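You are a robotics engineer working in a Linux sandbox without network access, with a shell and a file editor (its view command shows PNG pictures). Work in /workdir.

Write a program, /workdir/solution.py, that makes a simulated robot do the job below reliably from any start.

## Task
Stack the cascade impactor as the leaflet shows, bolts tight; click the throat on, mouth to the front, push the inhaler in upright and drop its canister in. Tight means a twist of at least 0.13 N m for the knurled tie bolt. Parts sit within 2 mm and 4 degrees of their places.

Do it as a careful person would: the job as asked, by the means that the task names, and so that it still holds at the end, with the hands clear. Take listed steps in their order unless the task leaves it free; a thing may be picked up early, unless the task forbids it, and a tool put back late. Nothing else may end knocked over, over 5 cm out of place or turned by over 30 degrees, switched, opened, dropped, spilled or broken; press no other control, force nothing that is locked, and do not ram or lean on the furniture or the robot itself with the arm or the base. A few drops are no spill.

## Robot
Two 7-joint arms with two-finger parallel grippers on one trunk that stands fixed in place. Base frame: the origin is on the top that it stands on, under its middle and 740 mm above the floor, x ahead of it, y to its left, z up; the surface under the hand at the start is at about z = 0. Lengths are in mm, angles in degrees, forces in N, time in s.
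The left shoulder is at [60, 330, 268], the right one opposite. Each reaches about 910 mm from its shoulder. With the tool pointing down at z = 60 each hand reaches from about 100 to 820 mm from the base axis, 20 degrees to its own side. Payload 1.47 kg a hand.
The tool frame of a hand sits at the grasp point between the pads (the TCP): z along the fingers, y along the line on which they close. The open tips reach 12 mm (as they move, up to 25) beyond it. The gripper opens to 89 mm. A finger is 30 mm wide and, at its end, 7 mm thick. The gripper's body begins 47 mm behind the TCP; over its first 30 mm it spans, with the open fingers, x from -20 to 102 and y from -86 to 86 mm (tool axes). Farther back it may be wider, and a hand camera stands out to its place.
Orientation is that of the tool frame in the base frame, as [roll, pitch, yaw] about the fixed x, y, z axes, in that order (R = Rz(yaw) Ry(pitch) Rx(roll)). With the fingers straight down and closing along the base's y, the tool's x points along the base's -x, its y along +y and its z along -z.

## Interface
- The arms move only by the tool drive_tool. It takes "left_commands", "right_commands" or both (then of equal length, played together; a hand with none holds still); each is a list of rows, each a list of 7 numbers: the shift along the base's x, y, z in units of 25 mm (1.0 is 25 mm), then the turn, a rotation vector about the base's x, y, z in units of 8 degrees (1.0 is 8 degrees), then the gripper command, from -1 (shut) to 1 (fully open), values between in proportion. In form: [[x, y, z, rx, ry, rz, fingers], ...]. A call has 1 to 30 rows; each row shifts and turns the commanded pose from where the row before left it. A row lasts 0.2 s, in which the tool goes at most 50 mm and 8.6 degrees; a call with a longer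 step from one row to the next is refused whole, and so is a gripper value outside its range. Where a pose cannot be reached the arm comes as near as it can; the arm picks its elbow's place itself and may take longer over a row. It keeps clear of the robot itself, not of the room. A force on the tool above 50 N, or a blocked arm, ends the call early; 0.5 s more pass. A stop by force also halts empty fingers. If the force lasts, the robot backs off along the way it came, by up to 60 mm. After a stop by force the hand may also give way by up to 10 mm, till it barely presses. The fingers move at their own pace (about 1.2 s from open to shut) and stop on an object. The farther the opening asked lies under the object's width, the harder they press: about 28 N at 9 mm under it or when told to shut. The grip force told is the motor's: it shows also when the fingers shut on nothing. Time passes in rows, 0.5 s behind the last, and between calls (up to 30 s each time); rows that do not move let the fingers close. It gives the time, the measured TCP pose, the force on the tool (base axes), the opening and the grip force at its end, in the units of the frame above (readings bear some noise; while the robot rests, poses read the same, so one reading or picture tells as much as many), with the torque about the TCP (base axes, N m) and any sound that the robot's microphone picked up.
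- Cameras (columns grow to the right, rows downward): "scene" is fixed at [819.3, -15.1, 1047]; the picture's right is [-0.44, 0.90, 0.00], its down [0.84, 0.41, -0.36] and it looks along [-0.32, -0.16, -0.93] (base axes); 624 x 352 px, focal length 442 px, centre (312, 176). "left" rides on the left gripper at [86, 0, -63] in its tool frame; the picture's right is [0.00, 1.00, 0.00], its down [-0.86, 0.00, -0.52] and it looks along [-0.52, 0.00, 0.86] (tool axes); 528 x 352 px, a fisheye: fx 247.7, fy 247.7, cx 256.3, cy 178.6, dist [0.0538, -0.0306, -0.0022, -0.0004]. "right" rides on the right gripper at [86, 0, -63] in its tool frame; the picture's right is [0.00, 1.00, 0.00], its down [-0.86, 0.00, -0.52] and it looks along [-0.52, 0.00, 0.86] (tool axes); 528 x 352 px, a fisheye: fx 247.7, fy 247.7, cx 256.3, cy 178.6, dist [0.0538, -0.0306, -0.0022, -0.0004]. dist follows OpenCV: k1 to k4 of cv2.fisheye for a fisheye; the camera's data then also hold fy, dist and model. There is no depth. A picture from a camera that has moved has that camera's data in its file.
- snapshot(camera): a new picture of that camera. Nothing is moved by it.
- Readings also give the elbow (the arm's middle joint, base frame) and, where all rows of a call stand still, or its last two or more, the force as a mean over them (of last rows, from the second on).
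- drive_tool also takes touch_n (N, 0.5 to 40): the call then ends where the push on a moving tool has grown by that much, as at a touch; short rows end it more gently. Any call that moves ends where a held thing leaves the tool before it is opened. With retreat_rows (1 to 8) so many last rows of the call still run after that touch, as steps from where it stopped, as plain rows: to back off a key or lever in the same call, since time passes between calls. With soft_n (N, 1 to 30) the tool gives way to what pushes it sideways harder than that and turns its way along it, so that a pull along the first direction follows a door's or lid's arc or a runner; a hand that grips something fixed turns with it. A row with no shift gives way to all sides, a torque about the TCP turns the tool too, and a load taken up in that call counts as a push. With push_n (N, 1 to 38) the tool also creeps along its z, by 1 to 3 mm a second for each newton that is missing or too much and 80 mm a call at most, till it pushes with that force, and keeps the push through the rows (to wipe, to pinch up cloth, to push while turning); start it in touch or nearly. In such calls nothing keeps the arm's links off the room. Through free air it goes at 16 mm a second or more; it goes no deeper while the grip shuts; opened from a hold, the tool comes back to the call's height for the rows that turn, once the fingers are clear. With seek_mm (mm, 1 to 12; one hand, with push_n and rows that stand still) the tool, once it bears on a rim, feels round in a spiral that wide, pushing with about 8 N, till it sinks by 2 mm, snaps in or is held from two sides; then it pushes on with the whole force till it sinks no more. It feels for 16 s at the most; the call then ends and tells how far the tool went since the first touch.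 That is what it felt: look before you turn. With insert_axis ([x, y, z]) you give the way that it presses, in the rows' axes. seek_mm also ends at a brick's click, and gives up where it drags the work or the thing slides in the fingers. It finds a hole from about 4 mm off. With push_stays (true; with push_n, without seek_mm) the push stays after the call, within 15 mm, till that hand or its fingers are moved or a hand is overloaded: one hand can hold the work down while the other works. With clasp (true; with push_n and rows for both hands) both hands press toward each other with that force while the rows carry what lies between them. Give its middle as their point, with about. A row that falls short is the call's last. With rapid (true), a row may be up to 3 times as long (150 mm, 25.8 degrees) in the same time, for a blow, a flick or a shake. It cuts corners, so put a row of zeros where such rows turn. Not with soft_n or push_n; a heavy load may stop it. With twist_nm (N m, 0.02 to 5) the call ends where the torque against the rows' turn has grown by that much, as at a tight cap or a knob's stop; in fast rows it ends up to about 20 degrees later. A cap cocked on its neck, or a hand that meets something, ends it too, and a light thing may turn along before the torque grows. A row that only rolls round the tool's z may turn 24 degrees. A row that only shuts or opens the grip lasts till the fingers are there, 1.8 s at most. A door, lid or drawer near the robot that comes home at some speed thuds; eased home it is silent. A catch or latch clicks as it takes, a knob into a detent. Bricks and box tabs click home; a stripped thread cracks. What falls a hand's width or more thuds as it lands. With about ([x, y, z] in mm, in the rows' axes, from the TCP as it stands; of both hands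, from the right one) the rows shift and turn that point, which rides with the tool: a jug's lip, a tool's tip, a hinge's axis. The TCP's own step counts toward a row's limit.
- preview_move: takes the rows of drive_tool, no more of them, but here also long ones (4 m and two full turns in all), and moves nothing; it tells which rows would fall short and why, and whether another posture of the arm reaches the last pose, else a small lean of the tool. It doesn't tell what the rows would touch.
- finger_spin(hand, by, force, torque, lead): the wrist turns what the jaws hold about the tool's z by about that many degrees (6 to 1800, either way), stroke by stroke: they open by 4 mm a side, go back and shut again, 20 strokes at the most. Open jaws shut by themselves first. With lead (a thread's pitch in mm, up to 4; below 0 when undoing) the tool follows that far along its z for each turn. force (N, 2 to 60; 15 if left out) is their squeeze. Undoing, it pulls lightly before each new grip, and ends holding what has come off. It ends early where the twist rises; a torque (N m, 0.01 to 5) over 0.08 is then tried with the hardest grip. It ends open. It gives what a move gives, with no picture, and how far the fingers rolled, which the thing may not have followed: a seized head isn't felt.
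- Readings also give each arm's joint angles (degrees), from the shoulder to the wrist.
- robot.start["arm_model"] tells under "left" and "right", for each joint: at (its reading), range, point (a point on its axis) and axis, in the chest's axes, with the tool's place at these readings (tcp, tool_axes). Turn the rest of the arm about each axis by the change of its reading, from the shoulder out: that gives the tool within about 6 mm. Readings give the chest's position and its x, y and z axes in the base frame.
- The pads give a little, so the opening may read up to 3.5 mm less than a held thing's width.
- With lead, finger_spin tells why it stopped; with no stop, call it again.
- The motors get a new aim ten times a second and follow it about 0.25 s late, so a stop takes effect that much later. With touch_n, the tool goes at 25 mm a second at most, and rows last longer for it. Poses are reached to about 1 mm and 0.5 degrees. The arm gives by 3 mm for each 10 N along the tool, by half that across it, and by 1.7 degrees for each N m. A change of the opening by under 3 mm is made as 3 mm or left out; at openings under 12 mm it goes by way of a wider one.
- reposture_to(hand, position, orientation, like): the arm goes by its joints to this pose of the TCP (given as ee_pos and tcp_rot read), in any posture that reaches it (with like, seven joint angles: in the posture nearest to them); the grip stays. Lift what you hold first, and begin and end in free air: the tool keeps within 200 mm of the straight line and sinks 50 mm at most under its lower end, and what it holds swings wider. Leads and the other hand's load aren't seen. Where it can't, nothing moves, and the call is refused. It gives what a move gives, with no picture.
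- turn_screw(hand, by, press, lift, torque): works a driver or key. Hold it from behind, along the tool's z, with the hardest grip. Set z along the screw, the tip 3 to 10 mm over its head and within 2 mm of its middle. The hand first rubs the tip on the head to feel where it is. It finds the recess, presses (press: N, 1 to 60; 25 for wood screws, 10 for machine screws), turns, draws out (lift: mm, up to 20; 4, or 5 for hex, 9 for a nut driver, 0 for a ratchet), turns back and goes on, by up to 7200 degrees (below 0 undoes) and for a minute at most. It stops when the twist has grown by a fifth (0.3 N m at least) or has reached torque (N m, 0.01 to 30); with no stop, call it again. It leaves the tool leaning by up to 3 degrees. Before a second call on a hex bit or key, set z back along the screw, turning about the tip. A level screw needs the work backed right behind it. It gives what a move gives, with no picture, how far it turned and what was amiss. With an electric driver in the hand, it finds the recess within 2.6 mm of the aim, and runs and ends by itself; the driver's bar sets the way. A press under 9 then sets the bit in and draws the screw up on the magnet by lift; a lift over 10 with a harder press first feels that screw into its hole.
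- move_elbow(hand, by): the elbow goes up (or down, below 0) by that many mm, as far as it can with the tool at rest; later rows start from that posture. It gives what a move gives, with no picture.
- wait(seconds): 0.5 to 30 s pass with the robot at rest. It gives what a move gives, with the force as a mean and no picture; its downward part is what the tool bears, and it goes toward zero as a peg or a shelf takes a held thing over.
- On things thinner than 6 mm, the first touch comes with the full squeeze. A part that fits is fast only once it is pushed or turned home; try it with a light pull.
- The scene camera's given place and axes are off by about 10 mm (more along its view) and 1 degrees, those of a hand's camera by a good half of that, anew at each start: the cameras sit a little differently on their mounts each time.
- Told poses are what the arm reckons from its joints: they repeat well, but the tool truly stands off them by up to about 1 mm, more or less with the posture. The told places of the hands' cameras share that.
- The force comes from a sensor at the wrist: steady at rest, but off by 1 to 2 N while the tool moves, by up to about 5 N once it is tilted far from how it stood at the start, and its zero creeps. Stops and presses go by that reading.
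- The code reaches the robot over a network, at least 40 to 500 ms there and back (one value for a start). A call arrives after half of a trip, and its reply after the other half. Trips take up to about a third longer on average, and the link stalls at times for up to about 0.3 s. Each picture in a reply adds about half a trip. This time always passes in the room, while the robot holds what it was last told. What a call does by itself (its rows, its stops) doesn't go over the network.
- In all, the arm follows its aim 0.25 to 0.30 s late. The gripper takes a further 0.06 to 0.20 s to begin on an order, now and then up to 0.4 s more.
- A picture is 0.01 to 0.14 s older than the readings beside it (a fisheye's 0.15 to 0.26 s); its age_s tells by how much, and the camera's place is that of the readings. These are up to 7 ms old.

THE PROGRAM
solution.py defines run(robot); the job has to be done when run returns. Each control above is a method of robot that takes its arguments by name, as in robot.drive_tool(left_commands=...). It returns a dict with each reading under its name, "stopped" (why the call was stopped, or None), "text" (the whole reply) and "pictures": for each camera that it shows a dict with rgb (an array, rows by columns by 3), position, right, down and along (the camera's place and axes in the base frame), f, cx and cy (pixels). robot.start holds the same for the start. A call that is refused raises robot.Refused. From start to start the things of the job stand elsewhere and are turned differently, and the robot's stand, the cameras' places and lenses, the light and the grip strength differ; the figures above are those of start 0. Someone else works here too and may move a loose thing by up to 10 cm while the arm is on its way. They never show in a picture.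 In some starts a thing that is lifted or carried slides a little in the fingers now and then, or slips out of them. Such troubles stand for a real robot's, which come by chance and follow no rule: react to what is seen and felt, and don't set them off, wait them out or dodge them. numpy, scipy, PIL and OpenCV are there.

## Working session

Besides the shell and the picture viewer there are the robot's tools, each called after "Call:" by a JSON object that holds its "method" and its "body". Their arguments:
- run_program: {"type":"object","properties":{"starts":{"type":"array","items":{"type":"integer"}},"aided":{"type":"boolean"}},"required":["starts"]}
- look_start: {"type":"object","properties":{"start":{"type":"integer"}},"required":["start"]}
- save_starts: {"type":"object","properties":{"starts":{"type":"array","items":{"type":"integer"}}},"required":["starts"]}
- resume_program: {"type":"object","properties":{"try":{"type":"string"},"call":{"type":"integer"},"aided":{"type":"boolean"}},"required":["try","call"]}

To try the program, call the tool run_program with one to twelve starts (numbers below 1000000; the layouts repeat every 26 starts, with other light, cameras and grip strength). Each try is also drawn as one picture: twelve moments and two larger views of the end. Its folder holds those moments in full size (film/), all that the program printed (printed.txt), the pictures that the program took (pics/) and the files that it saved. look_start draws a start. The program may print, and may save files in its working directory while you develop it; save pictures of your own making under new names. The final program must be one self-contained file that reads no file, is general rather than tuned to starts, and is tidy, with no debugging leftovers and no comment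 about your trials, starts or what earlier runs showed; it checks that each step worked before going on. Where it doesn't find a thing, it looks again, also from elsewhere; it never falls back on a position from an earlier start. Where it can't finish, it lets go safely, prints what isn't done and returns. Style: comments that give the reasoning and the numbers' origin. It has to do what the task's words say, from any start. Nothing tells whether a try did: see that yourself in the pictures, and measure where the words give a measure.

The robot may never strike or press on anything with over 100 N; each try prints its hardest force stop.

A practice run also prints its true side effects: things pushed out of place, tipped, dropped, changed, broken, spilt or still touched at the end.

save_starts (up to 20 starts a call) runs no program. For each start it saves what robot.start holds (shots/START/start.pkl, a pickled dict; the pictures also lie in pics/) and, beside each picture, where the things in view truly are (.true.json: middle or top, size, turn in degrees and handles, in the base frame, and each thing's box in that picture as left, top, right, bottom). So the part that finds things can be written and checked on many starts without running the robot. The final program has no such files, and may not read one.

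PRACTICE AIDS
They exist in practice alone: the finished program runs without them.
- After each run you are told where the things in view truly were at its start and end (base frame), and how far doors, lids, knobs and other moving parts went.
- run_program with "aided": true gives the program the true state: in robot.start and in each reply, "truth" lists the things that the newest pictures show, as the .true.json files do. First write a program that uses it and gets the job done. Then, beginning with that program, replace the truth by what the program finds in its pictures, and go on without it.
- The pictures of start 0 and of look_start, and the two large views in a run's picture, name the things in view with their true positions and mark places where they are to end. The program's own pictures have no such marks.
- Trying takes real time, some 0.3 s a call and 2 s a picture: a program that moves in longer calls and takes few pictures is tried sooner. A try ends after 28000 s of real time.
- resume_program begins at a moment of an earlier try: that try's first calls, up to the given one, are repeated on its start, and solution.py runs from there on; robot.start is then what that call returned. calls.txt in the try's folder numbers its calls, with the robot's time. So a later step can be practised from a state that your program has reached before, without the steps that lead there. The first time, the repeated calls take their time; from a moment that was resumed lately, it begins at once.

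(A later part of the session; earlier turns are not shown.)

```bash
cd /workdir; cat src/g_bench.py
```

```text
# ---------------------------------------------------------------------------
# The bench: what lies where, and how the hands get about over it
# ---------------------------------------------------------------------------

class Bench:
    def __init__(self, robot):
        self.robot = robot
        self.arms = [Arm(robot, "left"), Arm(robot, "right")]
        self.stages = [Part(kind) for kind in STAGE_KINDS]
        self.cups = [Part(CUP_KIND) for _ in range(5)]
        self.bolts = [Part(BOLT_KIND) for _ in range(2)]
        self.filter, self.cone, self.throat, self.inhaler, self.canister = map(
            Part, (FILTER_KIND, CONE_KIND, THROAT_KIND, INHALER_KIND, CANISTER_KIND))
        # In the order of the search: a small outline also fits inside a larger part.
        self.loose = [*self.stages, self.cone, self.throat, self.inhaler, *self.bolts,
                      self.canister, self.filter, *self.cups]
        self.trunk = Thing(TRUNK, upright(np.zeros(3)))
        self.leaflet = None
        self.boards = []
        self.stands = []    # the sleeves and the socket on the boards
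        self.stack = None   # the base with what is stacked on it
        self.fittings = []  # the parts that sit on the stack off its axis, or turned
        self.mishaps = []   # the tool's poses in which a part could not be taken

    def things(self, without=None):
        things = [self.trunk, self.leaflet, *self.boards, *self.stands, self.stack, *self.fittings]
        things += [part for part in self.loose if part.found]
        return [thing for thing in things if thing not in (None, without)]

    def screens(self, thing):
        """What may hide some of a thing."""
        return [other for other in self.things(without=thing) if other is not self.leaflet
                and other not in self.boards and apart(other.place, thing.place) < 150]

    def nearest_arm(self, place):
        return min(self.arms, key=lambda arm: apart(arm.shoulder, place))

    def use(self, arm):
        for other in self.arms:
            if other is not arm:
                self.park(other)
        return arm

    def park(self, arm):
        """Out of the other arm's way, and above the leaflet."""
        place = at_height(arm.shoulder + [370, 100 * arm.sign, 0], 330)
        if length(place - arm.tool.place) > 20:
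            roll = np.clip(arm.roll_now(), -110, 110)
            self.travel(arm, Pose(place, attitude(arm.outward_yaw(place) + roll)), 290)

    def route(self, arm, goal, pace, lowest):
        """Poses that take the tool to a goal over whatever is in the way. A part is carried no
        higher than it must be, so that it has not far to fall."""
        relief = Relief(self.things(without=arm.held))
        hull, room = hand_hull(round(max(arm.opening, arm.asked))), 22
        if arm.held:
            hull, room = np.vstack([hull, arm.grip.point(arm.held.shape.corners)]), 10
        way = arm.way_to(goal, pace)
        line, ends = [pose.place[2] for pose in way], [0, -1] if arm.held else slice(None)
        for _ in range(2):  # a pose that is drawn within reach may come over something else
            needed = [pose.place[2] + room - relief.headroom(pose.point(hull), 14) for pose in way]
            needed = maximum_filter1d(np.maximum(needed, lowest), 3)  # the arm cuts corners
            needed[ends] = np.maximum(needed, line)[ends]
            heights = np.minimum(np.maximum.accumulate(needed),  # one hump, with no dips in it
                                 np.maximum.accumulate(needed[::-1])[::-1])
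            way = [arm.within_reach(Pose(at_height(pose.place, z), pose.axes), 10)
                   for pose, z in zip(way, heights)]
        return [arm.tool, way[0], *way]

    def travel(self, arm, goal, lowest=0.0):
        """Takes the tool to a pose, gently if it holds a part. Where the arm falls short, the rest
        of the way is worked out anew."""
        pace = 20 if arm.held else 40
        for level in (lowest, 0, 0):
            stopped = arm.follow(self.route(arm, goal, pace, level), pace)
            if stopped:
                raise Trouble(f"the {arm.side} arm was stopped: {stopped}")
            arm.lift_elbow()
            if apart(goal.place, arm.tool.place) < 25:
                if gap(arm.tool, goal) > 2:
                    arm.go(goal, pace=pace)
                return
        raise Trouble(f"the {arm.side} arm does not get to {goal.place.round()}")

    def look_around(self, arm, middle, z, rolls):
        """Pictures of a place from several sides, from as near over it as the hand can get."""
        self.use(arm)
        if not arm.held:
            arm.asked = FULL_OPENING
        relief, views = Relief(self.things(without=arm.held)), []
        middle = max(apart(middle, (0, 0)), 190) * heading(bearing(middle))  # off the mast
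        for roll in sorted(rolls, reverse=bool(arm.roll_now() > 0)):
            yaw = arm.outward_yaw(middle) + roll
            pose = Pose(at_height(middle - 0.08 * z * heading(yaw), z), attitude(yaw))
            for _ in range(4):
                lack = 22 - relief.headroom(pose.point(hand_hull(FULL_OPENING)), 14)
                pose = arm.within_reach(pose.shifted(max(lack, 0) * UP), 40)
            # Things that have not been found yet are passed well above.
            self.travel(arm, pose, 240 if apart(pose.place, arm.tool.place) > 80 else z)
            views.append(arm.look())
        return views

    def survey(self):
        """Finds the large things from afar; then each hand looks over one board and the base,
        which also tells how its camera truly sits; then the parts are found."""
        self.find_large_things()
        areas = []
        for arm, board in zip(self.arms, self.boards):
            views = self.look_around(arm, board.place, 265, (-110, 0, 110))
            pairs = [self.look_around(arm, self.stack.place, z, (-90, 90)) for z in (180, 95)]
            self.calibrate(arm, board, views, pairs)
            areas.append(Area(arm, views, board.place, 170, 1))
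            leaflet, score = Ground(views, self.leaflet.place, 50).find(LEAFLET)
            trace("leaflet", self.leaflet.place, self.leaflet.yaw, leaflet.place, leaflet.yaw, float(score))  #DEV
            if arm is self.nearest_arm(leaflet.place) and score > 0.6:
                self.leaflet = leaflet
        for part in self.loose:
            if not self.locate(part, areas):
                self.search(part)
            if part.kind.stand and part.standing:
                self.stands.append(Thing(part.kind.stand, part))

    def find_large_things(self):
        picture = self.robot.start["pictures"]["scene"]
        for _ in range(3):
            ground, things, scores = Ground([View(picture)], np.array([400, -50, 0]), 500), [], []
            for shape in (BOARD, BOARD, BASE, LEAFLET):
                thing, score = ground.find(shape, things)
                things, scores = things + [thing], scores + [score]
            trace("large", np.array(scores))  #DEV
            if min(scores) > 0.42:
                *boards, self.stack, self.leaflet = things
                self.boards = sorted(boards, key=lambda board: -board.place[1])
                return
            for arm in self.arms:  # an arm may be in the way
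                self.park(arm)
            picture = self.robot.snapshot(camera="scene")["pictures"]["scene"]
        raise Trouble("the boards, the base and the leaflet were not all found")

    def calibrate(self, arm, board, far, pairs):
        """Corrects the camera's mount till the board and the base stand at one place each in all
        the views. Edges can be mistaken at first, so the best of several beginnings is kept."""
        views = far + sum(pairs, [])
        rough = [Ground(views, board.place, 60).find(BOARD)[0],
                 Ground(views, self.stack.place, 130).find(BASE)[0]]
        results = []
        for offset in np.vstack([np.zeros(3), 6 * np.eye(3), -6 * np.eye(3)]):
            arm.mount[:] = [*offset, 0, 0, 0]
            plates = [Thing(plate.shape, plate) for plate in rough]
            fit_together([(views, plate) for plate in plates], SLIDE_AND_TURN,
                         (24, 18, 13, 9, 6, 4, 2, 1.5), mount=arm.mount)
            score = np.mean([agreement(views, plate) for plate in plates])
            results.append((score, arm.mount.copy(), plates))
        score, arm.mount[:], plates = max(results, key=lambda result: result[0])
        trace("calibrated", arm.side, arm.mount, np.array([r[0] for r in results]), plates[1].place, plates[1].yaw)  #DEV
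        if score < 0.5:
            raise Trouble(f"the {arm.side} camera's pictures do not fit the board and the base")
        board.put(plates[0])
        self.stack.put(plates[1])
        # The arm's own error changes with its posture, but not as the wrist rolls. So the base
        # may stand a little differently for each pair of views from opposite sides.
        scenes = [(far, board)] + [(pair, Thing(BASE, self.stack)) for pair in pairs]
        fit_together(scenes, SLIDE, (3, 2, 1.5, 1.5), mount=arm.mount)
        trace("   then", arm.mount, *[thing.place for _, thing in scenes[1:]])  #DEV
        surface = board.point(lattice(((-115, 115), (-115, 115), (BOARD_TOP, BOARD_TOP)), 20))
        arm.grey = np.median(np.vstack([view.colours(surface) for view in far]), axis=0)

    def locate(self, part, areas):
        """Finds a part that stands on a board, clear of the things that are known."""
        relief, seen = Relief(self.things(without=part)), []
        for area in areas:
            allowed = np.zeros(area.edges.shape, bool)
            level = np.abs(area.levels - BOARD_TOP - part.shape.corners[:, 2].min()).argmin()
            allowed[level] = relief.heights(area.xy, 10) == BOARD_TOP
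            sightings = itertools.islice(area.sightings(part.kind, [UP], allowed), 8)
            seen += [(score, thing, area) for thing, score in sightings]
        for score, thing, area in sorted(seen, key=lambda sighting: -sighting[0]):
            thing = Thing(part.shape + (part.kind.stand or Shape()),
                          Pose(at_height(thing.place, BOARD_TOP), thing.axes))
            if (fit(area.views, thing, part.freedoms, (3, 2, 1.5)) > 0.5
                    and area.bears_out(thing, part.kind.patches)):
                part.put(thing)
                part.found, part.finder = True, area.arm
                trace("located", part.kind.name, part.place, part.yaw, float(score), agreement(area.views, thing))  #DEV
                return True
        return False

    def candidates(self, part, area, seat, least, guesses=()):
        """The poses in which an area's pictures show at least that share of a part's edges, the
        best first. It lies on the table or on something, and in nothing but its seat."""
        others = self.things(without=part)
        relief, bearers = Relief(others), Relief(set(others) - {self.trunk, self.leaflet})
        area.discount(relief)
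        levels, under = area.levels[:, None, None], bearers.heights(area.xy, 15)
        allowed = (levels > -5) & (levels < under + 5) & ((levels < 14) | (levels > under - 14))
        sightings = itertools.islice(area.sightings(part.kind, part.ups, allowed), 60)
        things = []
        for thing in [*guesses, *(thing for thing, _ in sightings)]:
            fit(area.views, thing, FREE, (5, 4, 3, 2, 1.5, 1.5), self.screens(thing))
            if (score := agreement(area.views, thing, self.screens(thing))) > 0.55: trace("   candidate", thing.middle, "tilt %.0f yaw %.0f" % (thing.tilt, bearing(thing.axes[:, 2]) if thing.tilt > 20 else thing.yaw), float(score), relief.headroom(thing.middle[None]), bearers.headroom(thing.corners, 8))  #DEV
            if (relief.headroom(thing.middle[None]) > -3 and thing.corners[:, 2].min() > -7
                    and bearers.headroom(thing.corners, 8) < 8):
                things.append(thing)
        if seat:
            things.append(Thing(part.shape, seat.rest()))
            fit(area.views, things[-1], SLIDE, (3, 2, 1.5), self.screens(things[-1]))
        leads = {}  # by how many points the edges that show outnumber those that don't
        for thing in things:
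            borne = borne_out(area.views, thing, self.screens(thing))
            if borne.sum() > max(least * len(borne), 50):
                leads[thing] = 2 * borne.sum() - len(borne)
        return sorted(leads, key=leads.get, reverse=True)

    def scan(self, place, z, radius, cell):
        arm = self.nearest_arm(place)
        return Area(arm, self.look_around(arm, place, z, (-110, 0, 110)), place, radius, cell)

    def see_board(self, board, views):
        """A board lies loose too. If it has been moved, what stood on it has gone along."""
        seen = Ground(views, board.place, 130).find(BOARD)[0]
        seen.axes = turn(wrap(seen.yaw - board.yaw, 90) * UP) @ board.axes
        score = fit(views, seen, SLIDE_AND_TURN, (13, 9, 6, 4, 2, 1.5))
        trace("   board", board.own(seen.place), wrap(seen.yaw - board.yaw), score, agreement(views, board))  #DEV
        # A board is up to 5 mm off its shape's width, so a smaller shift tells nothing.
        if score > 0.45 and np.abs(seen.corners - board.corners).max() > 8:
            for thing in self.stands + self.loose:
                if Relief([board]).heights(thing.middle):
                    thing.put(seen @ board.inverse @ thing)
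            board.put(seen)

    def search(self, part, seat=None):
        """Looks for a part that is not where it was: round there first, then all over the table,
        and at last with less demand. What may be the part is looked at again from close by."""
        part.found, last = False, at_height(part.place, 0)
        spots = lattice(((300, 540), (-420, 420), (0, 0)), 280)
        spots = sorted(spots, key=lambda spot: apart(spot, last))
        for least, spot in itertools.product((0.62, 0.5), [last, *spots]):
            trace("search", part.kind.name, spot)  #DEV
            wide, tried = self.scan(spot, 265, 200, 2), []
            for board in self.boards:
                if apart(board.place, spot) < 220:
                    self.see_board(board, wide.views)
            for rough in self.candidates(part, wide, seat, least):
                if all(apart(rough.middle, place) > 20 for place in tried):
                    tried.append(rough.middle)
                    area = self.scan(rough.middle, rough.top + 90, 20, 1)
                    for thing in self.candidates(part, area, seat, least, [rough]):
                        if area.bears_out(thing, part.kind.patches):
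                            self.adopt(part, thing, area)
                            return
        raise Trouble(f"the {part.kind.name} was not found")

    def adopt(self, part, thing, area):
        """A part that lies nearly on the table or a board lies just on it."""
        floor = float(Relief(self.boards).heights(thing.middle))
        level = abs(wrap(thing.tilt, 180)) < 6
        if abs(thing.corners[:, 2].min() - floor) < 4:
            middle = thing.middle
            if level:
                thing.axes = tipping(thing.axes[:, 2], UP if thing.tilt < 90 else -UP) @ thing.axes
            thing.place += at_height(middle - thing.middle, floor - thing.corners[:, 2].min())
            fit(area.views, thing, SLIDE_AND_TURN, (2, 1.5), self.screens(thing))
        part.put(thing)
        part.found, part.finder, part.standing = True, area.arm, thing.tilt < 0.1
        trace("found", part.kind.name, part.middle, part.tilt, part.yaw)  #DEV
```

```bash
cd /workdir; cat src/h_handling.py
```

```text
# ---------------------------------------------------------------------------
# Taking a part and bringing it to its seat
# ---------------------------------------------------------------------------

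def awkwardness(arm, tool, width, relief):
    """What it costs to have the tool there and on its way there: crowding by other things, an arm
    that is nearly straight, folded or at the mast, and a wrist that is nearly straight or at the
    end of its roll (175 degrees)."""
    lean = lean_of(tool.axes)
    righted = Pose(tool.place + 70 * UP, attitude(tool.yaw, np.clip(lean, -25, 25)))
    spans, bends, rolls = np.abs([arm.posture(pose) for pose in (tool, righted)]).T
    spare, span, bend, roll = REACH - max(spans), min(spans), min(bends), max(rolls)
    hull = tool.point(hand_hull(width + 12))
    links = np.linspace(arm.shoulder, tool.point(WRIST), 20)  # they are 110 mm thick
    room = min(np.hypot(*hull.T[:2]).min(), np.hypot(*links.T[:2]).min() - 55) - MAST_RADIUS
    if spare < 14 or span < 190 or room < 0 or bend < 15 or roll > 164:
        return math.inf
    wants = np.clip([(35 - spare) / 10, (280 - span) / 20, (25 - room) / 5, (35 - bend) / 5,
                     (roll / 110) ** 2], 0, None)
    return relief.crowding(hull) + wants @ wants


class Handling(Bench):
    def plan(self, part, seat):
        """Chooses an arm and a grasp, and where the part goes: to its seat (None) or, if it has
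        fallen, to a free place first. There it stands up, or is a quarter turn nearer to it."""
        def to_seat(arm, grasp):
            if LEAST_LEAN <= wrap(grasp.slant) <= MOST_LEAN and abs(grasp.axes[2, 1]) < 0.01:
                yield (wrap(grasp.slant) / 12) ** 2, seat.poses_for(part, grasp), True

        def aside(arm, grasp):
            if part.kind.stand:  # it cannot stand by itself
                yield from to_seat(arm, grasp)
            for lean in wrap(grasp.slant + np.arange(0, 360, 90)):
                if LEAST_LEAN <= lean <= MOST_LEAN:
                    rest = Thing(part.shape, Pose(np.zeros(3), attitude(0, lean) @ grasp.axes.T))
                    rest.place = -at_height(rest.middle, rest.corners[:, 2].min())
                    turns = round(rest.tilt / 90)
                    toll = 60 * turns + 90 * (turns >= round(part.tilt / 90))
                    toll += 30 * bool(part.kind.stand) + ((lean - 15) / 20) ** 2
                    if turns or part.kind is not BOLT_KIND:  # a throat only tips onto its mouth
                        yield toll, (place @ rest for place in places[arm]), False

        choice = part.standing and self.choose(part, part.standing_grasps(), to_seat)
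        if not choice:
            places = {arm: self.free_places(arm, part) for arm in self.arms}
            choice = self.choose(part, part.fallen_grasps(), aside)
        if not choice:
            raise Trouble(f"neither hand can take the {part.kind.name} to its place")
        arm, grasp, goal, seated = choice
        seat.spin = goal.yaw - seat.host.yaw
        return arm, grasp, None if seated else goal

    def choose(self, part, grasps, goals):
        """The least awkward arm, grasp and goal; `goals` offers lots of them with a toll each."""
        here, there = Relief(self.things()), Relief(self.things(without=part))
        takings, least, choice = [], 300, None
        for grasp, arm in itertools.product(grasps, self.arms):
            tool = part @ grasp
            cost = grasp.toll + awkwardness(arm, tool, grasp.width, here)
            cost += sum(max(0, 40 - gap(tool, mishap)) for mishap in self.mishaps)
            takings.append((cost + (0 if arm is part.finder else 6), arm, grasp))
        for cost, arm, grasp in sorted(takings, key=lambda taking: taking[0]):
            for toll, poses, seated in goals(arm, grasp) if cost < least else ():
                for pose in poses if cost + toll < least else ():
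                    total = cost + toll + awkwardness(arm, pose @ grasp, grasp.width, there)
                    if total < least:
                        least, choice = total, (arm, grasp, pose, seated)
                        info = (arm.side, "toll %.0f take %.0f goal %.0f total %.0f" % (grasp.toll, cost, toll, total), "lean %.0f %.0f" % (lean_of((part @ grasp).axes), lean_of((pose @ grasp).axes)), "roll %.0f %.0f" % (arm.roll(part @ grasp), arm.roll(pose @ grasp)), grasp.width, pose.place, "tilt %.0f %.0f" % (part.tilt, pose.tilt))  #DEV
        trace("plan", part.kind.name, *(info if choice else ()))  #DEV
        return choice

    def free_places(self, arm, part):
        """Some level places, each with a yaw at which the hand can lean far either way. The table
        surely is there between the boards and the trunk."""
        relief, radius = Relief(self.things(without=part)), part.shape.radius + 20
        corners = np.vstack([board.corners for board in self.boards] + [self.trunk.place])
        table = cv2.convexHull(np.float32(corners[:, :2]))
        disc = np.vstack([ring(r, 0).edges[:, :3] for r in np.arange(0, radius, 6)])
        places = []
        for place in lattice(((240, 660), (-500, 340), (0, 0)), 30):
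            heights = relief.heights(place + disc)
            if (cv2.pointPolygonTest(table, tuple(place[:2]), True) > radius
                    and heights.min() == heights.max() <= BOARD_TOP):
                place = at_height(place, heights[0])
                for yaw in range(0, 360, 30):
                    tools = [Pose(place + 35 * UP, attitude(yaw, lean)) for lean in (-30, 60)]
                    cost = sum(awkwardness(arm, tool, 70, relief) for tool in tools)
                    places.append((cost + apart(place, part.place) / 100, upright(place, yaw)))
        return [place for _, place in sorted(places, key=lambda option: option[0])[:8]]

    def see(self, view, part, freedoms, doubt=0):
        """Refines a part's pose by a picture. Returns whether the picture bears it out. Where its
        place is in doubt by some mm, its rings can be mistaken for each other; a poor fit is then
        begun anew from places round about."""
        best, score, sight = None, 0, part.middle - view.eye
        if -sight[2] < 0.3 * length(sight):  # so flat a view tells only where it is sideways
            freedoms = np.array([[*heading(bearing(sight) + 90), 0, 0, 0]])
        for way in [np.zeros(3)] + [doubt * heading(a) for a in range(0, 360, 60) if doubt]:
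            if score < 0.75:
                guess = Thing(part.shape, part.shifted(way))
                agreed = fit([view], guess, freedoms, screens=self.screens(part))
                if agreed > score + 0.05:
                    best, score = guess, agreed
        trace("   see", part.kind.name, best and part.own(best.place), best and wrap(best.yaw - part.yaw), score)  #DEV
        if score > 0.5:
            part.put(best)
        return score > 0.5

    def take(self, arm, part, grasp):
        """Looks at the part from above and from close by, and grips it. Returns whether it is
        held; it may no longer be at its place."""
        def above(height):
            tool = part @ grasp
            away = UP - tool.axes[2, 1] * tool.axes[:, 1]  # along the pads
            return tool.shifted(height * away / away[2])

        self.use(arm).asked = grasp.width + 14
        tips = (part @ grasp).point([[x, 0, tip_reach(grasp.width)] for x in (-15, 15)])[:, 2].min()
        over = part.top - tips  # this far up, the fingers are clear of it
        self.travel(arm, above(max(over + 25, 75 - tips)))
        part.found = self.see(arm.look(), part, part.freedoms, doubt=3)
        if part.found:
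            arm.go(above(over + 12))
            part.found = self.see(arm.look(), part, part.freedoms)
        if part.found:
            arm.go(above(over + 6), within=0.8)
            if not arm.move(above(0), pace=5, touch_n=6) and self.grip(arm, part, grasp):
                # Should it stay behind, the fingers must be off it before they move sideways.
                arm.shift((over + 6) * UP, pace=15)
                return True
            self.mishaps.append(above(0))
            arm.go(above(over + 25), pace=15)
        return False

    def grip(self, arm, part, grasp):
        """Shuts the fingers round the part and measures how it lies in them."""
        arm.set_opening(0)
        trace("   gripped", arm.opening, float(arm.reading("grip_force")), arm.tool.place - (part @ grasp).place)  #DEV
        part.axes = turn((arm.tool.yaw - (part @ grasp).yaw) * UP) @ part.axes  # the pads square it
        # Of a fallen part the fingers may hide most; then the width must do.
        fits = abs(arm.opening - grasp.width) < 2.5
        if not (fits and (self.see(arm.look(), part, SLIDE) or not part.standing)):
            arm.set_opening(grasp.width + 14)
            return False
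        arm.held, arm.grip, arm.held_width = part, arm.tool.inverse @ part, arm.opening
        part.origin = Pose(part.place, part.axes)
        return True

    def carry(self, arm, goal):
        self.travel(arm, goal @ arm.grip.inverse)

    def release(self, arm):
        """Lets go, and goes up till the fingertips are 25 mm over the part."""
        rise = arm.held.top + 25 - arm.tool.point([0, 0, tip_reach(arm.opening)])[2]
        arm.let_go(10)
        arm.shift(rise * UP, pace=15)

    def set_down(self, arm, pose):
        """Lowers the part that is held to a pose, by touch, and lets go."""
        part = arm.held
        drop = 12 + (part.kind.stand.top if part.kind.stand and pose.tilt < 5 else 0)
        self.carry(arm, pose.shifted(drop * UP))
        arm.shift(-(drop + 10) * UP, pace=2, touch_n=4)
        trace("   set down", part.place - pose.place, arm.reading("force"), arm.reading("joint angles"))  #DEV
        self.release(arm)
        part.put(pose)

    def see_stack(self, views, rough=None):
        """Refines the pose of the stack, if the pictures bear it out; the fittings go along. Only
        the base's edges count, so that the errors of the stages' places don't add up."""
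        stack = Thing(self.stack.shape, rough or self.stack)
        screens = self.fittings + [arm.held for arm in self.arms if arm.held]
        score = fit(views, stack, SLIDE_AND_TURN, screens=screens)
        trace("   stack", stack.place[:2], stack.yaw, score)  #DEV
        if score <= 0.5:
            return False
        for fitting in self.fittings:
            fitting.put(stack @ self.stack.inverse @ fitting)
        self.stack.put(stack)
        return True

    def find_stack(self, arm):
        """Looks for the stack from several sides; it stands loose and may have been moved."""
        top = max(thing.top for thing in (self.stack, *self.fittings))
        hanging = length(arm.grip.place) if arm.held else 25
        for rolls in ((-70, 0, 70), (-120, -40, 40, 120)):
            trace("search stack")  #DEV
            views = self.look_around(arm, self.stack.place, max(top + hanging + 20, 180), rolls)
            rough, _ = Ground(views, self.stack.place, 130).find(BASE)
            if self.see_stack(views) or self.see_stack(views, rough):
                return
        raise Trouble("the stack was not found")

    def see_load(self, arm, view):
        """Measures how the part lies in the fingers now. Returns whether it has slid in them."""
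        part, tool = arm.held, arm.tool
        before = tool @ arm.grip
        part.put(before)
        slid = not self.see(view, part, SLIDE) or length(part.place - before.place) > 1.8
        if slid:  # which way it went shows only in its size, so the best of several fits is kept
            guesses = [Thing(part.shape, before.shifted(tool.axes @ way))
                       for way in lattice(((-5, 5), (0, 0), (-5, 5)), 5)]
            scores = [fit([view], guess, SHIFT, screens=self.fittings) for guess in guesses]
            part.put(guesses[np.argmax(scores)])
            trace("   SLID", (part.place - before.place) @ tool.axes, max(scores))  #DEV
        arm.grip = tool.inverse @ part
        return slid

    def see_host(self, view, seat):
        """Refines the pose of what has the seat. The throat hides the stack from over its mouth."""
        seen = seat.host in (self.throat, self.inhaler) or self.see_stack([view])
        if seat.host is self.stack:
            return seen
        return self.see(view, seat.host, SLIDE if seat.host is self.inhaler else SLIDE_AND_TURN)

    def line_up(self, arm, seat):
        """Brings the part in line with its seat. One picture shows both, so the errors of the
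        camera's place fall out."""
        for _ in range(5):
            view = arm.look()
            if self.see_load(arm, view) and seat.host is self.stack:
                raise Slid  # these seats are so shallow that the height must be known
            if not self.see_host(view, seat):
                self.find_stack(arm)
                self.carry(arm, seat.hover())
            elif length(seat.hover().place - arm.held.place) > 3:
                arm.go(seat.hover() @ arm.grip.inverse, within=1)
            else:
                arm.go(seat.pose(seat.near) @ arm.grip.inverse, within=0.5, pace=10)
                return
        raise Trouble(f"the {arm.held.kind.name} could not be lined up")

    def feel_home(self, arm, seat, force, beyond=3.0):
        """Moves the part along its way till it touches. Returns how far it then is from home."""
        arm.shift(seat.inward * (seat.short_of(arm.held) + beyond), pace=1.5, touch_n=force)
        trace("   felt", seat.host.own(arm.held.place) - seat.place, arm.reading("force"))  #DEV
        return seat.short_of(arm.held)

    def settle(self, arm, seat, force, rows=6):
        """Presses, giving way sideways, so that the seat's bevel centres the part. Returns how
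        far it then is from home."""
        before = arm.tool  #DEV
        arm.stand(rows, push_n=force, soft_n=1, insert_axis=seat.inward.tolist())
        trace("   settled", seat.host.own(arm.held.place) - seat.place, "tool", before.own(arm.tool.place), turn_between(before.axes, arm.tool.axes), arm.reading("force"))  #DEV
        return seat.short_of(arm.held)

    def seat_part(self, arm, seat, insert):
        """A picture doesn't tell well how far along its line of sight a part is. So where the
        part won't go in, it is next taken to lie higher or lower in the fingers."""
        self.carry(arm, seat.hover())
        for change in (0, 0, 1.5, -3, 4.5, -6, 3):
            if change and seat.host is self.stack:
                raise Slid
            sight = arm.grip.place - arm.camera.place
            arm.grip = arm.grip.shifted(change * sight / sight[2])
            self.line_up(arm, seat)
            if insert(arm, seat):
                return
            arm.shift(-seat.inward * (seat.far - seat.short_of(arm.held)), pace=6, soft_n=2)
        raise Trouble(f"the {arm.held.kind.name} does not go home")

    def is_seated(self, arm, part, seat):
        """Whether a picture shows the part at rest in its seat."""
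        view = arm.look()
        self.see_host(view, seat)
        part.put(seat.rest())
        seen = self.see(view, part, SLIDE_AND_TURN if part in (self.cone, self.throat) else SLIDE)
        trace("   seated", seat.host.own(part.place) - seat.place)  #DEV
        return seen

    def bring(self, part, seat, insert):
        """One go at bringing a part to its seat. Returns whether it is there."""
        arm, grasp, aside = self.plan(part, seat)
        try:
            if not self.take(arm, part, grasp):
                return False
            if aside:
                self.set_down(arm, aside)
            else:
                try:
                    self.seat_part(arm, seat, insert)
                except Slid:
                    print(f"The {part.kind.name} is set down, to be taken anew.")
                    self.set_down(arm, part.origin)
                    return False
                self.release(arm)
                if self.is_seated(arm, part, seat):
                    return True
        except Lost:
            print(f"The {part.kind.name} has slipped out of the fingers.")
            arm.set_opening(grasp.width + 10)
        part.found = False
        return False

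    def install(self, part, seat, insert):
        """Takes a part to its seat and has `insert` put it in; looks for it anew where need be."""
        for _ in range(12):
            if not part.found:
                self.search(part, seat)
            if seat.has(part) or self.bring(part, seat, insert):
                self.loose.remove(part)
                return
        raise Trouble(f"the {part.kind.name} is not in its place")

    def let_go_safely(self):
        """Puts back what a hand still holds, or else lowers it onto what is under it."""
        for arm in self.arms:
            with contextlib.suppress(Trouble, Lost, self.robot.Refused):
                if arm.held:
                    self.set_down(arm, arm.held.origin)
            with contextlib.suppress(Trouble, Lost, self.robot.Refused):
                if arm.held:
                    arm.shift(-arm.held.place[2] * UP, pace=5, touch_n=4)
                arm.let_go(8)
                arm.shift(60 * UP, pace=15)
```

```bash
cd /workdir; cat src/i_job.py
```

```text
# ---------------------------------------------------------------------------
# The job
# ---------------------------------------------------------------------------

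# Heights over the table, found by touch.
CONE_LEVEL = FIRST_LEVEL + 6 * STAGE_RISE
EAR_TOP = CONE_LEVEL + 14
BOLT_REST = 49.0    # a bolt's tip, as it stands on the thread in its post
BOLT_DOWN = 43.0    # and once its head is on the ear; the pitch is 1 mm
THROAT_LEVEL = 147.3

# The cone's neck stands close by a bolt's head: at this height of the TCP and this opening the
# fingers roll round the head and clear the neck by about 2 mm.
SPIN_HEIGHT = 181.3
SPIN_OPENING = 27.5
TIGHT = 0.13  # N m, as the task asks

# From the throat's back to the front of an inhaler that is home, as the gripper reads it; and the
# TCP's place for that in the throat's frame, high enough to clear the canister by 7 mm.
PINCH_WIDTH = 79.5
PINCH_PLACE = np.array([24.7, 0, 54.7])


class Job(Handling):
    def steps(self):
        """The leaflet's steps, in its order."""
        yield "find the parts", self.survey
        for number, stage in enumerate(self.stages):
            level, name = FIRST_LEVEL + number * STAGE_RISE, stage.kind.name
            if number:
                yield f"put a cup under the {name}", lambda: self.stack_up(self.next_cup(), level)
            else:
                yield "put the filter on the base", lambda: self.stack_up(self.filter, level)
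            yield f"stack the {name}", lambda: self.stack_up(stage, level)
        yield "put the cone on", lambda: self.stack_up(self.cone, CONE_LEVEL)
        yield "put the bolts in", self.put_bolts_in
        yield "tighten the bolts", self.tighten_bolts
        yield "click the throat on", self.fit_throat
        yield "push the inhaler in", self.fit_inhaler
        yield "drop the canister in", self.fit_canister
        yield "set the inhaler home and straight", self.square_inhaler
        yield "take the hands away", self.clear_hands

    def next_cup(self):
        """The cups are all alike; they are taken from right to left."""
        return min((cup for cup in self.cups if cup in self.loose), key=lambda cup: cup.place[1])

    def stack_up(self, part, level):
        def insert(arm, seat):
            # The arm drifts by half a millimetre as it comes down, so the aim is mended on the way.
            stopped = any(arm.move(seat.pose(out) @ arm.grip.inverse, pace=1.5, touch_n=4)
                          for out in (4.5, 1.5))
            short = seat.short_of(part) if stopped else self.feel_home(arm, seat, 4)
            # A part that stays on the seat's rim stands 2.5 to 3 mm high.
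            return short < 1.2 or short < 4.5 and self.settle(arm, seat, 5) < 1.5

        # The lowest parts are lined up from above the posts.
        self.install(part, Seat(self.stack, level * UP, max(22, 60 - level), 8), insert)
        if part is self.cone:  # the plays of the stages add up, so it is kept track of by itself
            part.axes = turn(wrap(part.yaw - self.stack.yaw, 180) * UP) @ self.stack.axes
            self.fittings.append(part)
        else:
            self.stack.shape += part.shape.body.moved(z=level)

    def put_bolts_in(self):
        for bolt, side in zip(sorted(self.bolts, key=lambda bolt: -length(bolt.place)), (-1, 1)):
            self.put_bolt_in(bolt, side)

    def put_bolt_in(self, bolt, side):
        def insert(arm, seat):
            # Through the cone's ear first; then toward the post, and the loose cone goes along.
            arm.shift(-18 * UP, pace=2, touch_n=2)
            if seat.short_of(bolt) > ear - 8:
                return False
            over_post = self.stack.point([0, side * POST_Y, BOLT_REST + 12])
            arm.shift(over_post - bolt.place, pace=5, touch_n=5)
            return self.feel_home(arm, seat, 3, beyond=6) < 8 and self.settle(arm, seat, 3) < 4.5

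        ear = EAR_TOP - BOLT_REST
        place = [0, side * POST_Y, BOLT_REST - CONE_LEVEL]
        self.install(bolt, Seat(self.cone, place, ear + 11, ear + 5, facing=-90 * side), insert)
        self.fittings.append(bolt)

    def see_head(self, bolt):
        """Measures where a bolt's head is, and returns the arm, which is then over it. Pictures
        from opposite sides give its middle free of the camera's errors. The fingers stand on
        either side of it, neither toward the cone's neck."""
        arm = self.use(self.nearest_arm(self.stack.place))
        arm.asked, height = SPIN_OPENING, SPIN_HEIGHT + 32
        for _ in range(3):
            outward, views = arm.outward_yaw(bolt.place), []
            roll = np.clip((self.stack.yaw + 90 - outward) % 180, 25, 155)
            for yaw in (outward + roll - 180, outward + roll):
                self.travel(arm, Pose(at_height(bolt.place, height), attitude(yaw)))
                views.append(arm.look())
            self.see_stack(views)
            heads = [Thing(BOLT_HEAD, upright(at_height(bolt.place, z)))
                     for z in (BOLT_DOWN, BOLT_REST)]
            scores = [fit(views, head, SHIFT, (6, 4, 3, 2, 1.5)) for head in heads]
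            trace("   head", self.stack.own(heads[np.argmax(scores)].place), max(scores), roll)  #DEV
            if max(scores) > 0.5:
                bolt.put(heads[np.argmax(scores)])
                return arm
            self.find_stack(arm)
        raise Trouble("a bolt's head was not found")

    def reach_round(self, arm, bolt):
        """Lowers the open fingers round the head that they stand over."""
        goal = Pose(at_height(bolt.place, SPIN_HEIGHT), attitude(arm.tool.yaw))
        for _ in range(3):
            arm.go(goal.shifted(18 * UP), within=0.6)
            if not arm.move(goal, pace=4, touch_n=4):
                return
        raise Trouble("the fingers do not get round a bolt's head")

    def wind_back(self, arm):
        """Opens, and rolls anticlockwise to where the wrist has room for a stroke."""
        arm.set_opening(SPIN_OPENING)
        angle = 135 - arm.roll_now()
        count = max(1, math.ceil(abs(angle) / 22.5))
        righting = turn_between(arm.tool.axes, attitude(arm.tool.yaw))
        rise = SPIN_HEIGHT - arm.tool.place[2]
        arm.drive([[0, 0, rise, *righting]] + [[0, 0, 0, 0, 0, angle / count]] * count)

    def leave(self, arm):
        arm.set_opening(SPIN_OPENING)
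        arm.shift(25 * UP, pace=12)

    def spin(self, arm, angle):
        """Turns the head in strokes. The grip is light, so that the head can sink in it, and the
        hand gives way sideways, so that it doesn't drag the base about."""
        while True:
            stroke = min(angle, arm.roll_now() + 135)
            count = math.ceil(stroke / 22.5)
            arm.asked = BOLT_KIND.width - 4.8
            rows = [np.zeros(6)] * 2 + [[0, 0, 0, 0, 0, -stroke / count]] * count
            angle -= stroke
            if arm.drive(rows, twist_nm=0.12, soft_n=2) or angle < 20:
                return
            self.wind_back(arm)

    def run_down(self, bolt):
        """Spins a bolt down till its head is just short of the ear. One that went on alone would
        lever the cone up on the other side, and lift the other bolt off its thread."""
        for _ in range(4):
            arm = self.see_head(bolt)
            if bolt.place[2] < BOLT_DOWN + 2:
                return
            # While it stands on the thread, its height is known better than the pictures tell.
            height = BOLT_REST if bolt.place[2] > BOLT_REST - 1.5 else bolt.place[2]
            self.reach_round(arm, bolt)
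            self.spin(arm, 360 * (height - BOLT_DOWN - 0.5))
            self.leave(arm)
        raise Trouble("a bolt does not take its thread")

    def tighten(self, bolt, wanted):
        """Turns on with the hardest grip till the head bears that twist, and returns what it has
        borne. The twist is read twice at rest: while the bolt still gives, it dies away there."""
        arm = self.see_head(bolt)
        self.reach_round(arm, bolt)
        borne = 0
        for stroke in range(8):
            self.wind_back(arm)
            zero = np.mean([arm.twist() for _ in range(3)])
            arm.asked = 0
            arm.stand(3, soft_n=2)
            seen = []  #DEV
            # The twist comes and goes with the head's eight flats, so readings are taken in threes.
            for angle in (15, 15, 15, 45, 15, 15, 90, 15, 15):
                arm.drive([[0, 0, 0, 0, 0, -5]] * (angle // 5))
                twist = arm.twist() - zero
                seen.append(twist)  #DEV
                if twist > max(borne, min(wanted, TIGHT)):
                    borne = max(borne, min(twist, arm.twist() - zero))
                if borne >= wanted:
                    break
            trace("   twists", np.array(seen), borne, arm.reading("force"), float(arm.reading("grip_force")))  #DEV
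            # The fingers slip on the head at about 0.2 N m; weak ones may not get that far.
            if borne >= wanted or borne > TIGHT and stroke > 4:
                break
        self.leave(arm)
        return borne

    def tighten_bolts(self):
        """By turns, so that the cone stays level; the last round shows that both still hold."""
        for bolt in self.bolts:
            self.run_down(bolt)
        for wanted in (0.07, 0.17, 0.17):
            borne = [self.tighten(bolt, wanted) for bolt in self.bolts]
        print("The bolts bear", " and ".join(f"{twist:.2f}" for twist in borne), "N m.")
        if min(borne) < TIGHT:
            raise Trouble("a bolt does not get tight")

    def push_home(self, arm):
        """Pushes down harder and harder till the throat's catch takes, at about 20 N."""
        for force in (10, 18, 23, 28):
            if not arm.clicked:
                arm.stand(8, push_n=force, soft_n=2, insert_axis=[0, 0, -1])
                trace("   pushed", force, arm.tool.place, arm.reading("force"))  #DEV

    def hover_over_throat(self, opening, place, twist):
        """Takes the TCP to a place in the throat's frame, by way of a look from above it. Returns
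        the arm."""
        arm, throat = self.use(self.nearest_arm(self.stack.place)), self.throat
        arm.asked, outward = opening, arm.outward_yaw(throat.place) - throat.yaw
        hover = Pose(place, attitude(outward + wrap(twist - outward, 180)))
        for _ in range(3):
            self.travel(arm, (throat @ hover).shifted(15 * UP))
            if self.see_host(arm.look(), self.inhaler_seat()):
                arm.go(throat @ hover, within=1)
                return arm
            self.find_stack(arm)
        raise Trouble("the throat was not found on the stack")

    def press_throat(self):
        """Presses on the throat's top with the shut fingertips, right over its bore."""
        arm = self.hover_over_throat(0, (THROAT.top + tip_reach(0) + 10) * UP, 0)
        if arm.shift(-14 * UP, pace=2, touch_n=3):
            self.push_home(arm)
        arm.shift(45 * UP, pace=15)

    def fit_throat(self):
        def insert(arm, seat):
            # The cone has a degree of play on the bolts; the front is the base's.
            seat.spin = wrap(self.stack.yaw - self.cone.yaw)
            arm.go(seat.pose(seat.near) @ arm.grip.inverse, within=0.5)
            # Its bore narrows 9 mm short of home.
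            if self.feel_home(arm, seat, 4) > 14 or self.settle(arm, seat, 5, rows=12) > 6:
                return False
            self.push_home(arm)
            return True

        for arm in self.arms:
            arm.clicked = False
        self.install(self.throat, Seat(self.cone, (THROAT_LEVEL - CONE_LEVEL) * UP, 26, 20), insert)
        self.fittings.append(self.throat)
        presses = 0
        while not any(arm.clicked for arm in self.arms):  # it can give between the pads
            if presses == 3:
                raise Trouble("the throat does not click home")
            self.press_throat()
            presses += 1

    def inhaler_seat(self):
        """The play in the throat's mouth lets the inhaler sag by 3 degrees."""
        sag = Pose([0.2, 0, -0.6], turn([0, 3, 0]))
        return Seat(self.throat, [49.8, 0, 23.4], 26, 18, way=[1, 0, 0], sag=sag)

    def fit_inhaler(self):
        def insert(arm, seat):
            # It slides in easily, but it takes time: over 4 N at this height would tip the stack.
            short, before = seat.near, math.inf
            while 1 < short < before - 1:
                short, before = self.settle(arm, seat, 3, rows=20), short
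            return short < 4

        seat = self.inhaler_seat()
        self.install(self.inhaler, seat, insert)
        self.inhaler.shape = INHALER.body + INHALER_RIM  # it may swivel; the canister's way is here
        self.fittings.append(self.inhaler)
        if apart(self.inhaler.place, seat.rest().place) > 1:
            self.square_inhaler()

    def fit_canister(self):
        def insert(arm, seat):
            # It is let go 3 mm over its seat, before the fingers meet the inhaler's rim.
            short = self.feel_home(arm, seat, 3, beyond=-3)
            if 38 < short < 46 and self.settle(arm, seat, 2, rows=3) < 38:
                short = self.feel_home(arm, seat, 3, beyond=-3)
            return short < 15

        self.install(self.canister, Seat(self.inhaler, 15 * UP, 51, 46), insert)
        self.fittings.append(self.canister)

    def pinch_inhaler(self):
        """Presses the inhaler right home, with the other finger behind the throat so that the
        stack bears nothing. The fingers come down on a slant, round the sagging rim."""
        for _ in range(3):
            arm = self.hover_over_throat(FULL_OPENING, PINCH_PLACE + [6, 0, 60], 90)
            if not arm.move(Pose(self.throat.point(PINCH_PLACE), arm.tool.axes), 4, touch_n=3):
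                arm.go(Pose(self.throat.point(PINCH_PLACE), arm.tool.axes), within=0.6)
                arm.set_opening(PINCH_WIDTH - 4.5)  # about 12 N
            trace("   pinched", arm.opening, float(arm.reading("grip_force")), arm.reading("force"))  #DEV
            home = abs(arm.opening - PINCH_WIDTH) < 0.7
            arm.set_opening(FULL_OPENING)
            arm.shift(self.throat.axes @ [4, 0, 60], pace=12)
            if home:
                return
        raise Trouble("the inhaler does not go right home")

    def straighten_inhaler(self):
        """Closes the pads lightly on its sides till it is under 0.5 mm aside, which is 1.3 degrees
        about the mouth. Returns whether it had to be touched."""
        seat = self.inhaler_seat()
        self.inhaler.put(seat.rest())
        arm, grasp, _ = self.plan(self.inhaler, seat)
        self.use(arm).asked = grasp.width + 14
        self.travel(arm, (seat.rest() @ grasp).shifted(75 * UP))
        self.see_host(arm.look(), seat)
        if arm.move(seat.rest() @ grasp, pace=5, touch_n=3):
            raise Trouble("the fingers do not get round the inhaler")
        for go in range(6):
            seen = self.is_seated(arm, self.inhaler, seat)
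            aside = self.throat.own(self.inhaler.place)[1]
            if not seen or abs(aside) < 0.5 or go == 5:
                break
            goal = arm.tool.shifted(-aside * self.throat.axes[:, 1]) if go else seat.rest() @ grasp
            arm.go(goal, within=0.4)
            arm.set_opening(grasp.width - 3)
            arm.set_opening(grasp.width + 14)
        arm.shift(75 * UP, pace=15)
        self.inhaler.put(seat.rest())  # so close a view doesn't tell how far in it is
        if not seen or abs(aside) > 1.5:
            raise Trouble("the inhaler does not sit straight")
        return go > 0

    def square_inhaler(self):
        """It sits loosely, so that any touch may nudge it out or aside."""
        for _ in range(3):
            self.pinch_inhaler()
            if not self.straighten_inhaler():
                return

    def clear_hands(self):
        for arm in self.arms:
            self.park(arm)


def run(robot):
    job = Job(robot)
    steps = job.steps()
    for name, step in steps:
        trace("STEP", name)  #DEV
        try:
            step()
        except Exception as trouble:  # whatever it is, no hand is to be left holding something
            DEV["over"] = True; trace("TROUBLE", _tb.format_exc()); steps = ()  #DEV
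            print(f"Stopped: {trouble}.")
            print("Not done:", "; ".join([name] + [later for later, _ in steps]))
            job.let_go_safely()
            return
    print("The impactor is assembled.")
```

```bash
cd /workdir; head -30 runs/046_start210/trace.txt | cut -c1-220; ls runs/046_start210 runs/046_start210/pics | head -60; cat rp.py; cat dv.py
```

```text
[0 0] STEP find the parts
[0 0] large [0.65 0.62 0.74 0.85]
[12 29]    elbow left [ 18.  39.  39.  78. -24.  71. -75.] [ 22.  38.  33.  78. -20.  70. -77.] None
[15 33]    elbow left [ 22.  43.  31.  84. -24.  60. -76.] [ 29.  40.  20.  85. -16.  58. -80.] None
[18 40] calibrated left [ 0.8  -2.21  2.25  0.07  0.18 -0.79] [0.82 0.82 0.82 0.82 0.82 0.82 0.82] [512.56 -98.8    0.  ] -34.12
[18 40]    then [ 0.58 -3.2   1.54 -0.17  0.22 -0.71] [512.52 -98.87   0.  ] [512.91 -98.38   0.  ]
[18 40] leaflet [88. 98.  0.] 48.00 [ 46. 124.   0.] -18.00 0.21
[34 86]    elbow right [-22.  29.  55. 117. -30.  50. -68.] [ -7.  22.  37. 117. -18.  47. -76.] None
[35 86] calibrated right [-3.62 -4.95 -6.5  -0.07  0.59 -0.09] [0.75 0.75 0.75 0.75 0.75 0.75 0.75] [512.45 -98.09   0.  ] -34.37
[35 86]    then [-3.77 -5.48 -6.84 -0.22  0.62 -0.06] [512.49 -98.36   0.  ] [512.6  -98.27   0.  ]
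[35 86] TROUBLE Traceback (most recent call last):
  File "solution.py", line 2042, in run
    step()
    ~~~~^^
  File "solution.py", line 1235, in survey
    leaflet, score = Ground(views, self.leaflet.place, 50).find(LEAFLET)
                     ~~~~~~^^^^^^^^^^^^^^^^^^^^^^^^^^^^^^^
  File "solution.py", line 615, in __init__
    redness -= np.percentile(redness[pale * shown > 0.5], 15)
               ~~~~~~~~~~~~~^^^^^^^^^^^^^^^^^^^^^^^^^^^^^^^^^
    return _quantile_unchecked(
        a, q, axis, out, overwrite_input, method, keepdims, weights)
    return _ureduce(a,
                    func=_quantile_ureduce_func,
    ...<5 lines>...
                    overwrite_input=overwrite_input,
                    method=method)
runs/046_start210:
calls.txt
film
film.png
log.pkl
looks.pkl
pics
printed.txt
solution.py
states.pkl
trace.txt

runs/046_start210/pics:
000_left.json
000_left.png
000_right.json
000_right.png
000_scene.json
000_scene.png
004_left.json
004_left.png
006_left.json
006_left.png
009_left.json
009_left.png
013_left.json
013_left.png
017_left.json
017_left.png
020_left.json
020_left.png
024_left.json
024_left.png
028_right.json
028_right.png
031_right.json
031_right.png
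034_right.json
034_right.png
037_right.json
037_right.png
041_right.json
041_right.png
043_right.json
043_right.png
047_right.json
047_right.png
# pictures of a run with the believed poses drawn in:  [W= H= G=] rp.py RUN n1,n2 zoom ztool|full [nomarks]
exec(open('dv.py').read())
import os
want=[int(x) for x in sys.argv[2].split(',')]; K=float(sys.argv[3]); full=sys.argv[4]=='full'; E=os.environ.get
ims=[]
for n,v in looks(sys.argv[1],want).items():
    T=[t for t in things_of(v) if full or apart(t.place,v.tool.place)<130]
    im=draw(v,T if len(sys.argv)<=5 else (),K,screens=T,crop=None if full else (v.tool.point([0,0,float(sys.argv[4])]),int(E('W',400)),int(E('H',500))),gain=float(E('G',1.2)))
    cv2.putText(im,str(n),(5,20),0,.7,(255,255,255),2); ims.append(im)
cv2.imwrite('v/a.png',vt.grid(ims,min(2 if full else 4,len(ims))))
# offline helpers
exec(open('/workdir/core.py').read())

exec(open('/workdir/dev.py').read())
import vt, json, sys, time
time.sleep=lambda s:None
def views_of(path):
    """[(side, view, tool, opening, n)]"""
    L=load_log(path); last=_unpack(L[0][2]); M={'left':np.zeros(6),'right':np.zeros(6)}; out=[]
    for n,(name,args,r) in enumerate(L):
        r=_unpack(r); last={**last,**r}
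        if name=='snapshot' and args['camera']!='scene':
            s=args['camera']; v=View(r['pictures'][s],M[s])
            v.tool=Pose(last[s+'_ee_pos'],Rotation.from_euler('xyz',last[s+'_tcp_rot'],degrees=True).as_matrix()); v.opening=last[s+'_opening']
            v.mask_gripper(v.tool,v.opening); v.side=s; v.n=n; out.append(v)
    return _unpack(L[0][2]),out
def draw(v,things=(),k=1,screens=(),gain=1.0,crop=None):
    im=cv2.resize(np.clip(v.rgb[:,:,::-1]*gain,0,255).astype('u1'),None,fx=k,fy=k,interpolation=cv2.INTER_CUBIC)
    for t in things:
        P,_=t.edges_for(v,screens)
        for q in v.pixels(P): cv2.circle(im,(int((q[0]+.5)*k),int((q[1]+.5)*k)),0 if k<3 else 1,(255,0,255),-1)
    if crop is not None:
        c=v.pixels(np.array(crop[0],float))*k; w,h=crop[1:]
        im=cv2.getRectSubPix(im,(w,h),(float(c[0]),float(c[1])))
    return im
def truth_of(s):
    T={}
    for c in ('scene','left','right'):
        for t in json.load(open(f'/workdir/shots/{s%26}/pics/000_{c}.true.json'))['things']: T[(t['name'],tuple(t['centre']))]=t
    return list(T.values())
def true_base(s):
    b=[t for t in truth_of(s) if 'base' in t['name']][0]
    return Thing(BASE,upright(at_height(np.array(b['centre'])+11*heading(b['yaw']-90),0),b['yaw']-90))
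SURV=(0,6,11,17,28,39,50,77)
import pickle
def looks(run,only=None):
    out={}; L=load_log(f'/workdir/runs/{run}/log.pkl'); D=load_log(f'/workdir/runs/{run}/looks.pkl')
    for d in D:
        if only and d['n'] not in only: continue
        pic=_unpack(L[d['n']][2])['pictures'][d['side']]
        mount=[e for e in D if e['side']==d['side']][-1]['mount']
        v=View(pic,mount); v.tool=Pose(*d['tool']); v.opening=d['opening']; v.mask_gripper(v.tool,v.opening)
        v.state=d.get('state'); v.n=d['n']; v.side=d['side']; v.step=d['step']; v.held=d['held']; v.stack=Pose(*d['stack']) if d['stack'] else None
        v.parts=[(n,Pose(*p),l) for n,p,l in d['parts']]; v.pose={n:p for n,p,l in v.parts}
        out[v.n]=v
    return out
KINDS={k.name:k for k in STAGE_KINDS+[FILTER_KIND,CUP_KIND,CONE_KIND,BOLT_KIND,THROAT_KIND,INHALER_KIND,CANISTER_KIND]}
def things_of(v):
    T=[thing_at(BOLT if n=='bolt' else KINDS[n].shape,p) for n,p,l in v.parts if p.place.any() and (l or not n.endswith(('stage','cup','filter')))]
    return T+([thing_at(stack_shape(sum(not l for n,p,l in v.parts[:6])),v.stack)] if v.stack else [])
def thing_at(shape,pose):
    return Thing(shape,pose)
def fit_sizes(make,q,groups,fixed=(),reaches=(4,3,3,2,2,1.5,1.5,1.5),screens=lambda v:()):
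    q=np.array(q,float); T=[thing_at(make(q),p) for _,p,_ in groups]
    for it,reach in enumerate(reaches):
        sh=make(q); rows=[]; want=[]; nq=len(q); N=nq+6*len(T); alt=[make(q+0.02*e) for e in np.eye(nq)]
        for k,((views,_,fr),t) in enumerate(zip(groups,T)):
            t.shape=sh
            for v in views:
                P,off,pull=v.misses(t,reach,screens(v)); ok=np.isfinite(off); P,off,pull=P[ok],off[ok],pull[ok]
                if not len(P): continue
                R=np.zeros((len(P),N))
                R[:,nq+6*k:nq+6*k+len(fr)]=np.hstack([pull,np.radians(np.cross(P-t.place,pull))])@fr.T
                for j in range(nq):
                    Q=t.point(alt[j].seen_from(t.own(v.eye))[0])
                    i=np.linalg.norm(P[:,None]-Q[None],axis=2).argmin(1); D=(Q[i]-P); D[np.linalg.norm(D,axis=1)>0.1]=0
                    R[:,j]=np.sum(D*pull,1)/0.02
                rows.append(R); want.append(off)
        R=np.vstack(rows); w=np.concatenate(want); x=np.zeros(N); reg=0.1*np.eye(N)
        for j in fixed: reg[j,j]=1e5
        for _ in range(10):
            W=R.T/(1+((w-R@x)/(0.25*reach))**2); x=np.linalg.solve(W@R+reg,W@w)
        q+=x[:nq]
        for k,((views,_,fr),t) in enumerate(zip(groups,T)):
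            m=x[nq+6*k:nq+6*k+len(fr)]@fr; t.place=t.place+m[:3]; t.axes=turn(m[3:])@t.axes
    print(q, np.median(abs(w)).round(2))
    for (views,p,_),t in zip(groups,T):
        t.shape=make(q); print([v.n for v in views],p.own(t.place),round(t.yaw-p.yaw,1),np.array([agreement([v],t,screens(v)) for v in views]))
    return q,T
def survey_group(r,name,fr):
    L=looks(r); v=[v for v in L.values() if v.step!='find the parts'][0]; p=v.pose[name]
    return ([w for w in L.values() if w.step=='find the parts' and apart(w.tool.place,p.place)<160 and w.tool.place[2]>200],p,fr)
def job_of(run):
    global REC
    REC=Recorder(None,load_log(f'runs/{run}/log.pkl'),None,0); DEV['out']=None
    J=Job(REC); DEV['job']=J; return J
def fingers(q):
    x0,x1,y0,y1,z=q
    return sum((line((x1-1,s*y0,z),(x0+1,s*y0,z),2)+line((x1,s*(y0+.5),z),(x1,s*(y1-.5),z),1)+line((x0,s*y0,z-2),(x0,s*y0,z-30),2)+line((x1,s*y1,z-2),(x1,s*y1,z-10),2) for s in (-1,1)),rod(0.1,0,0.1))
```

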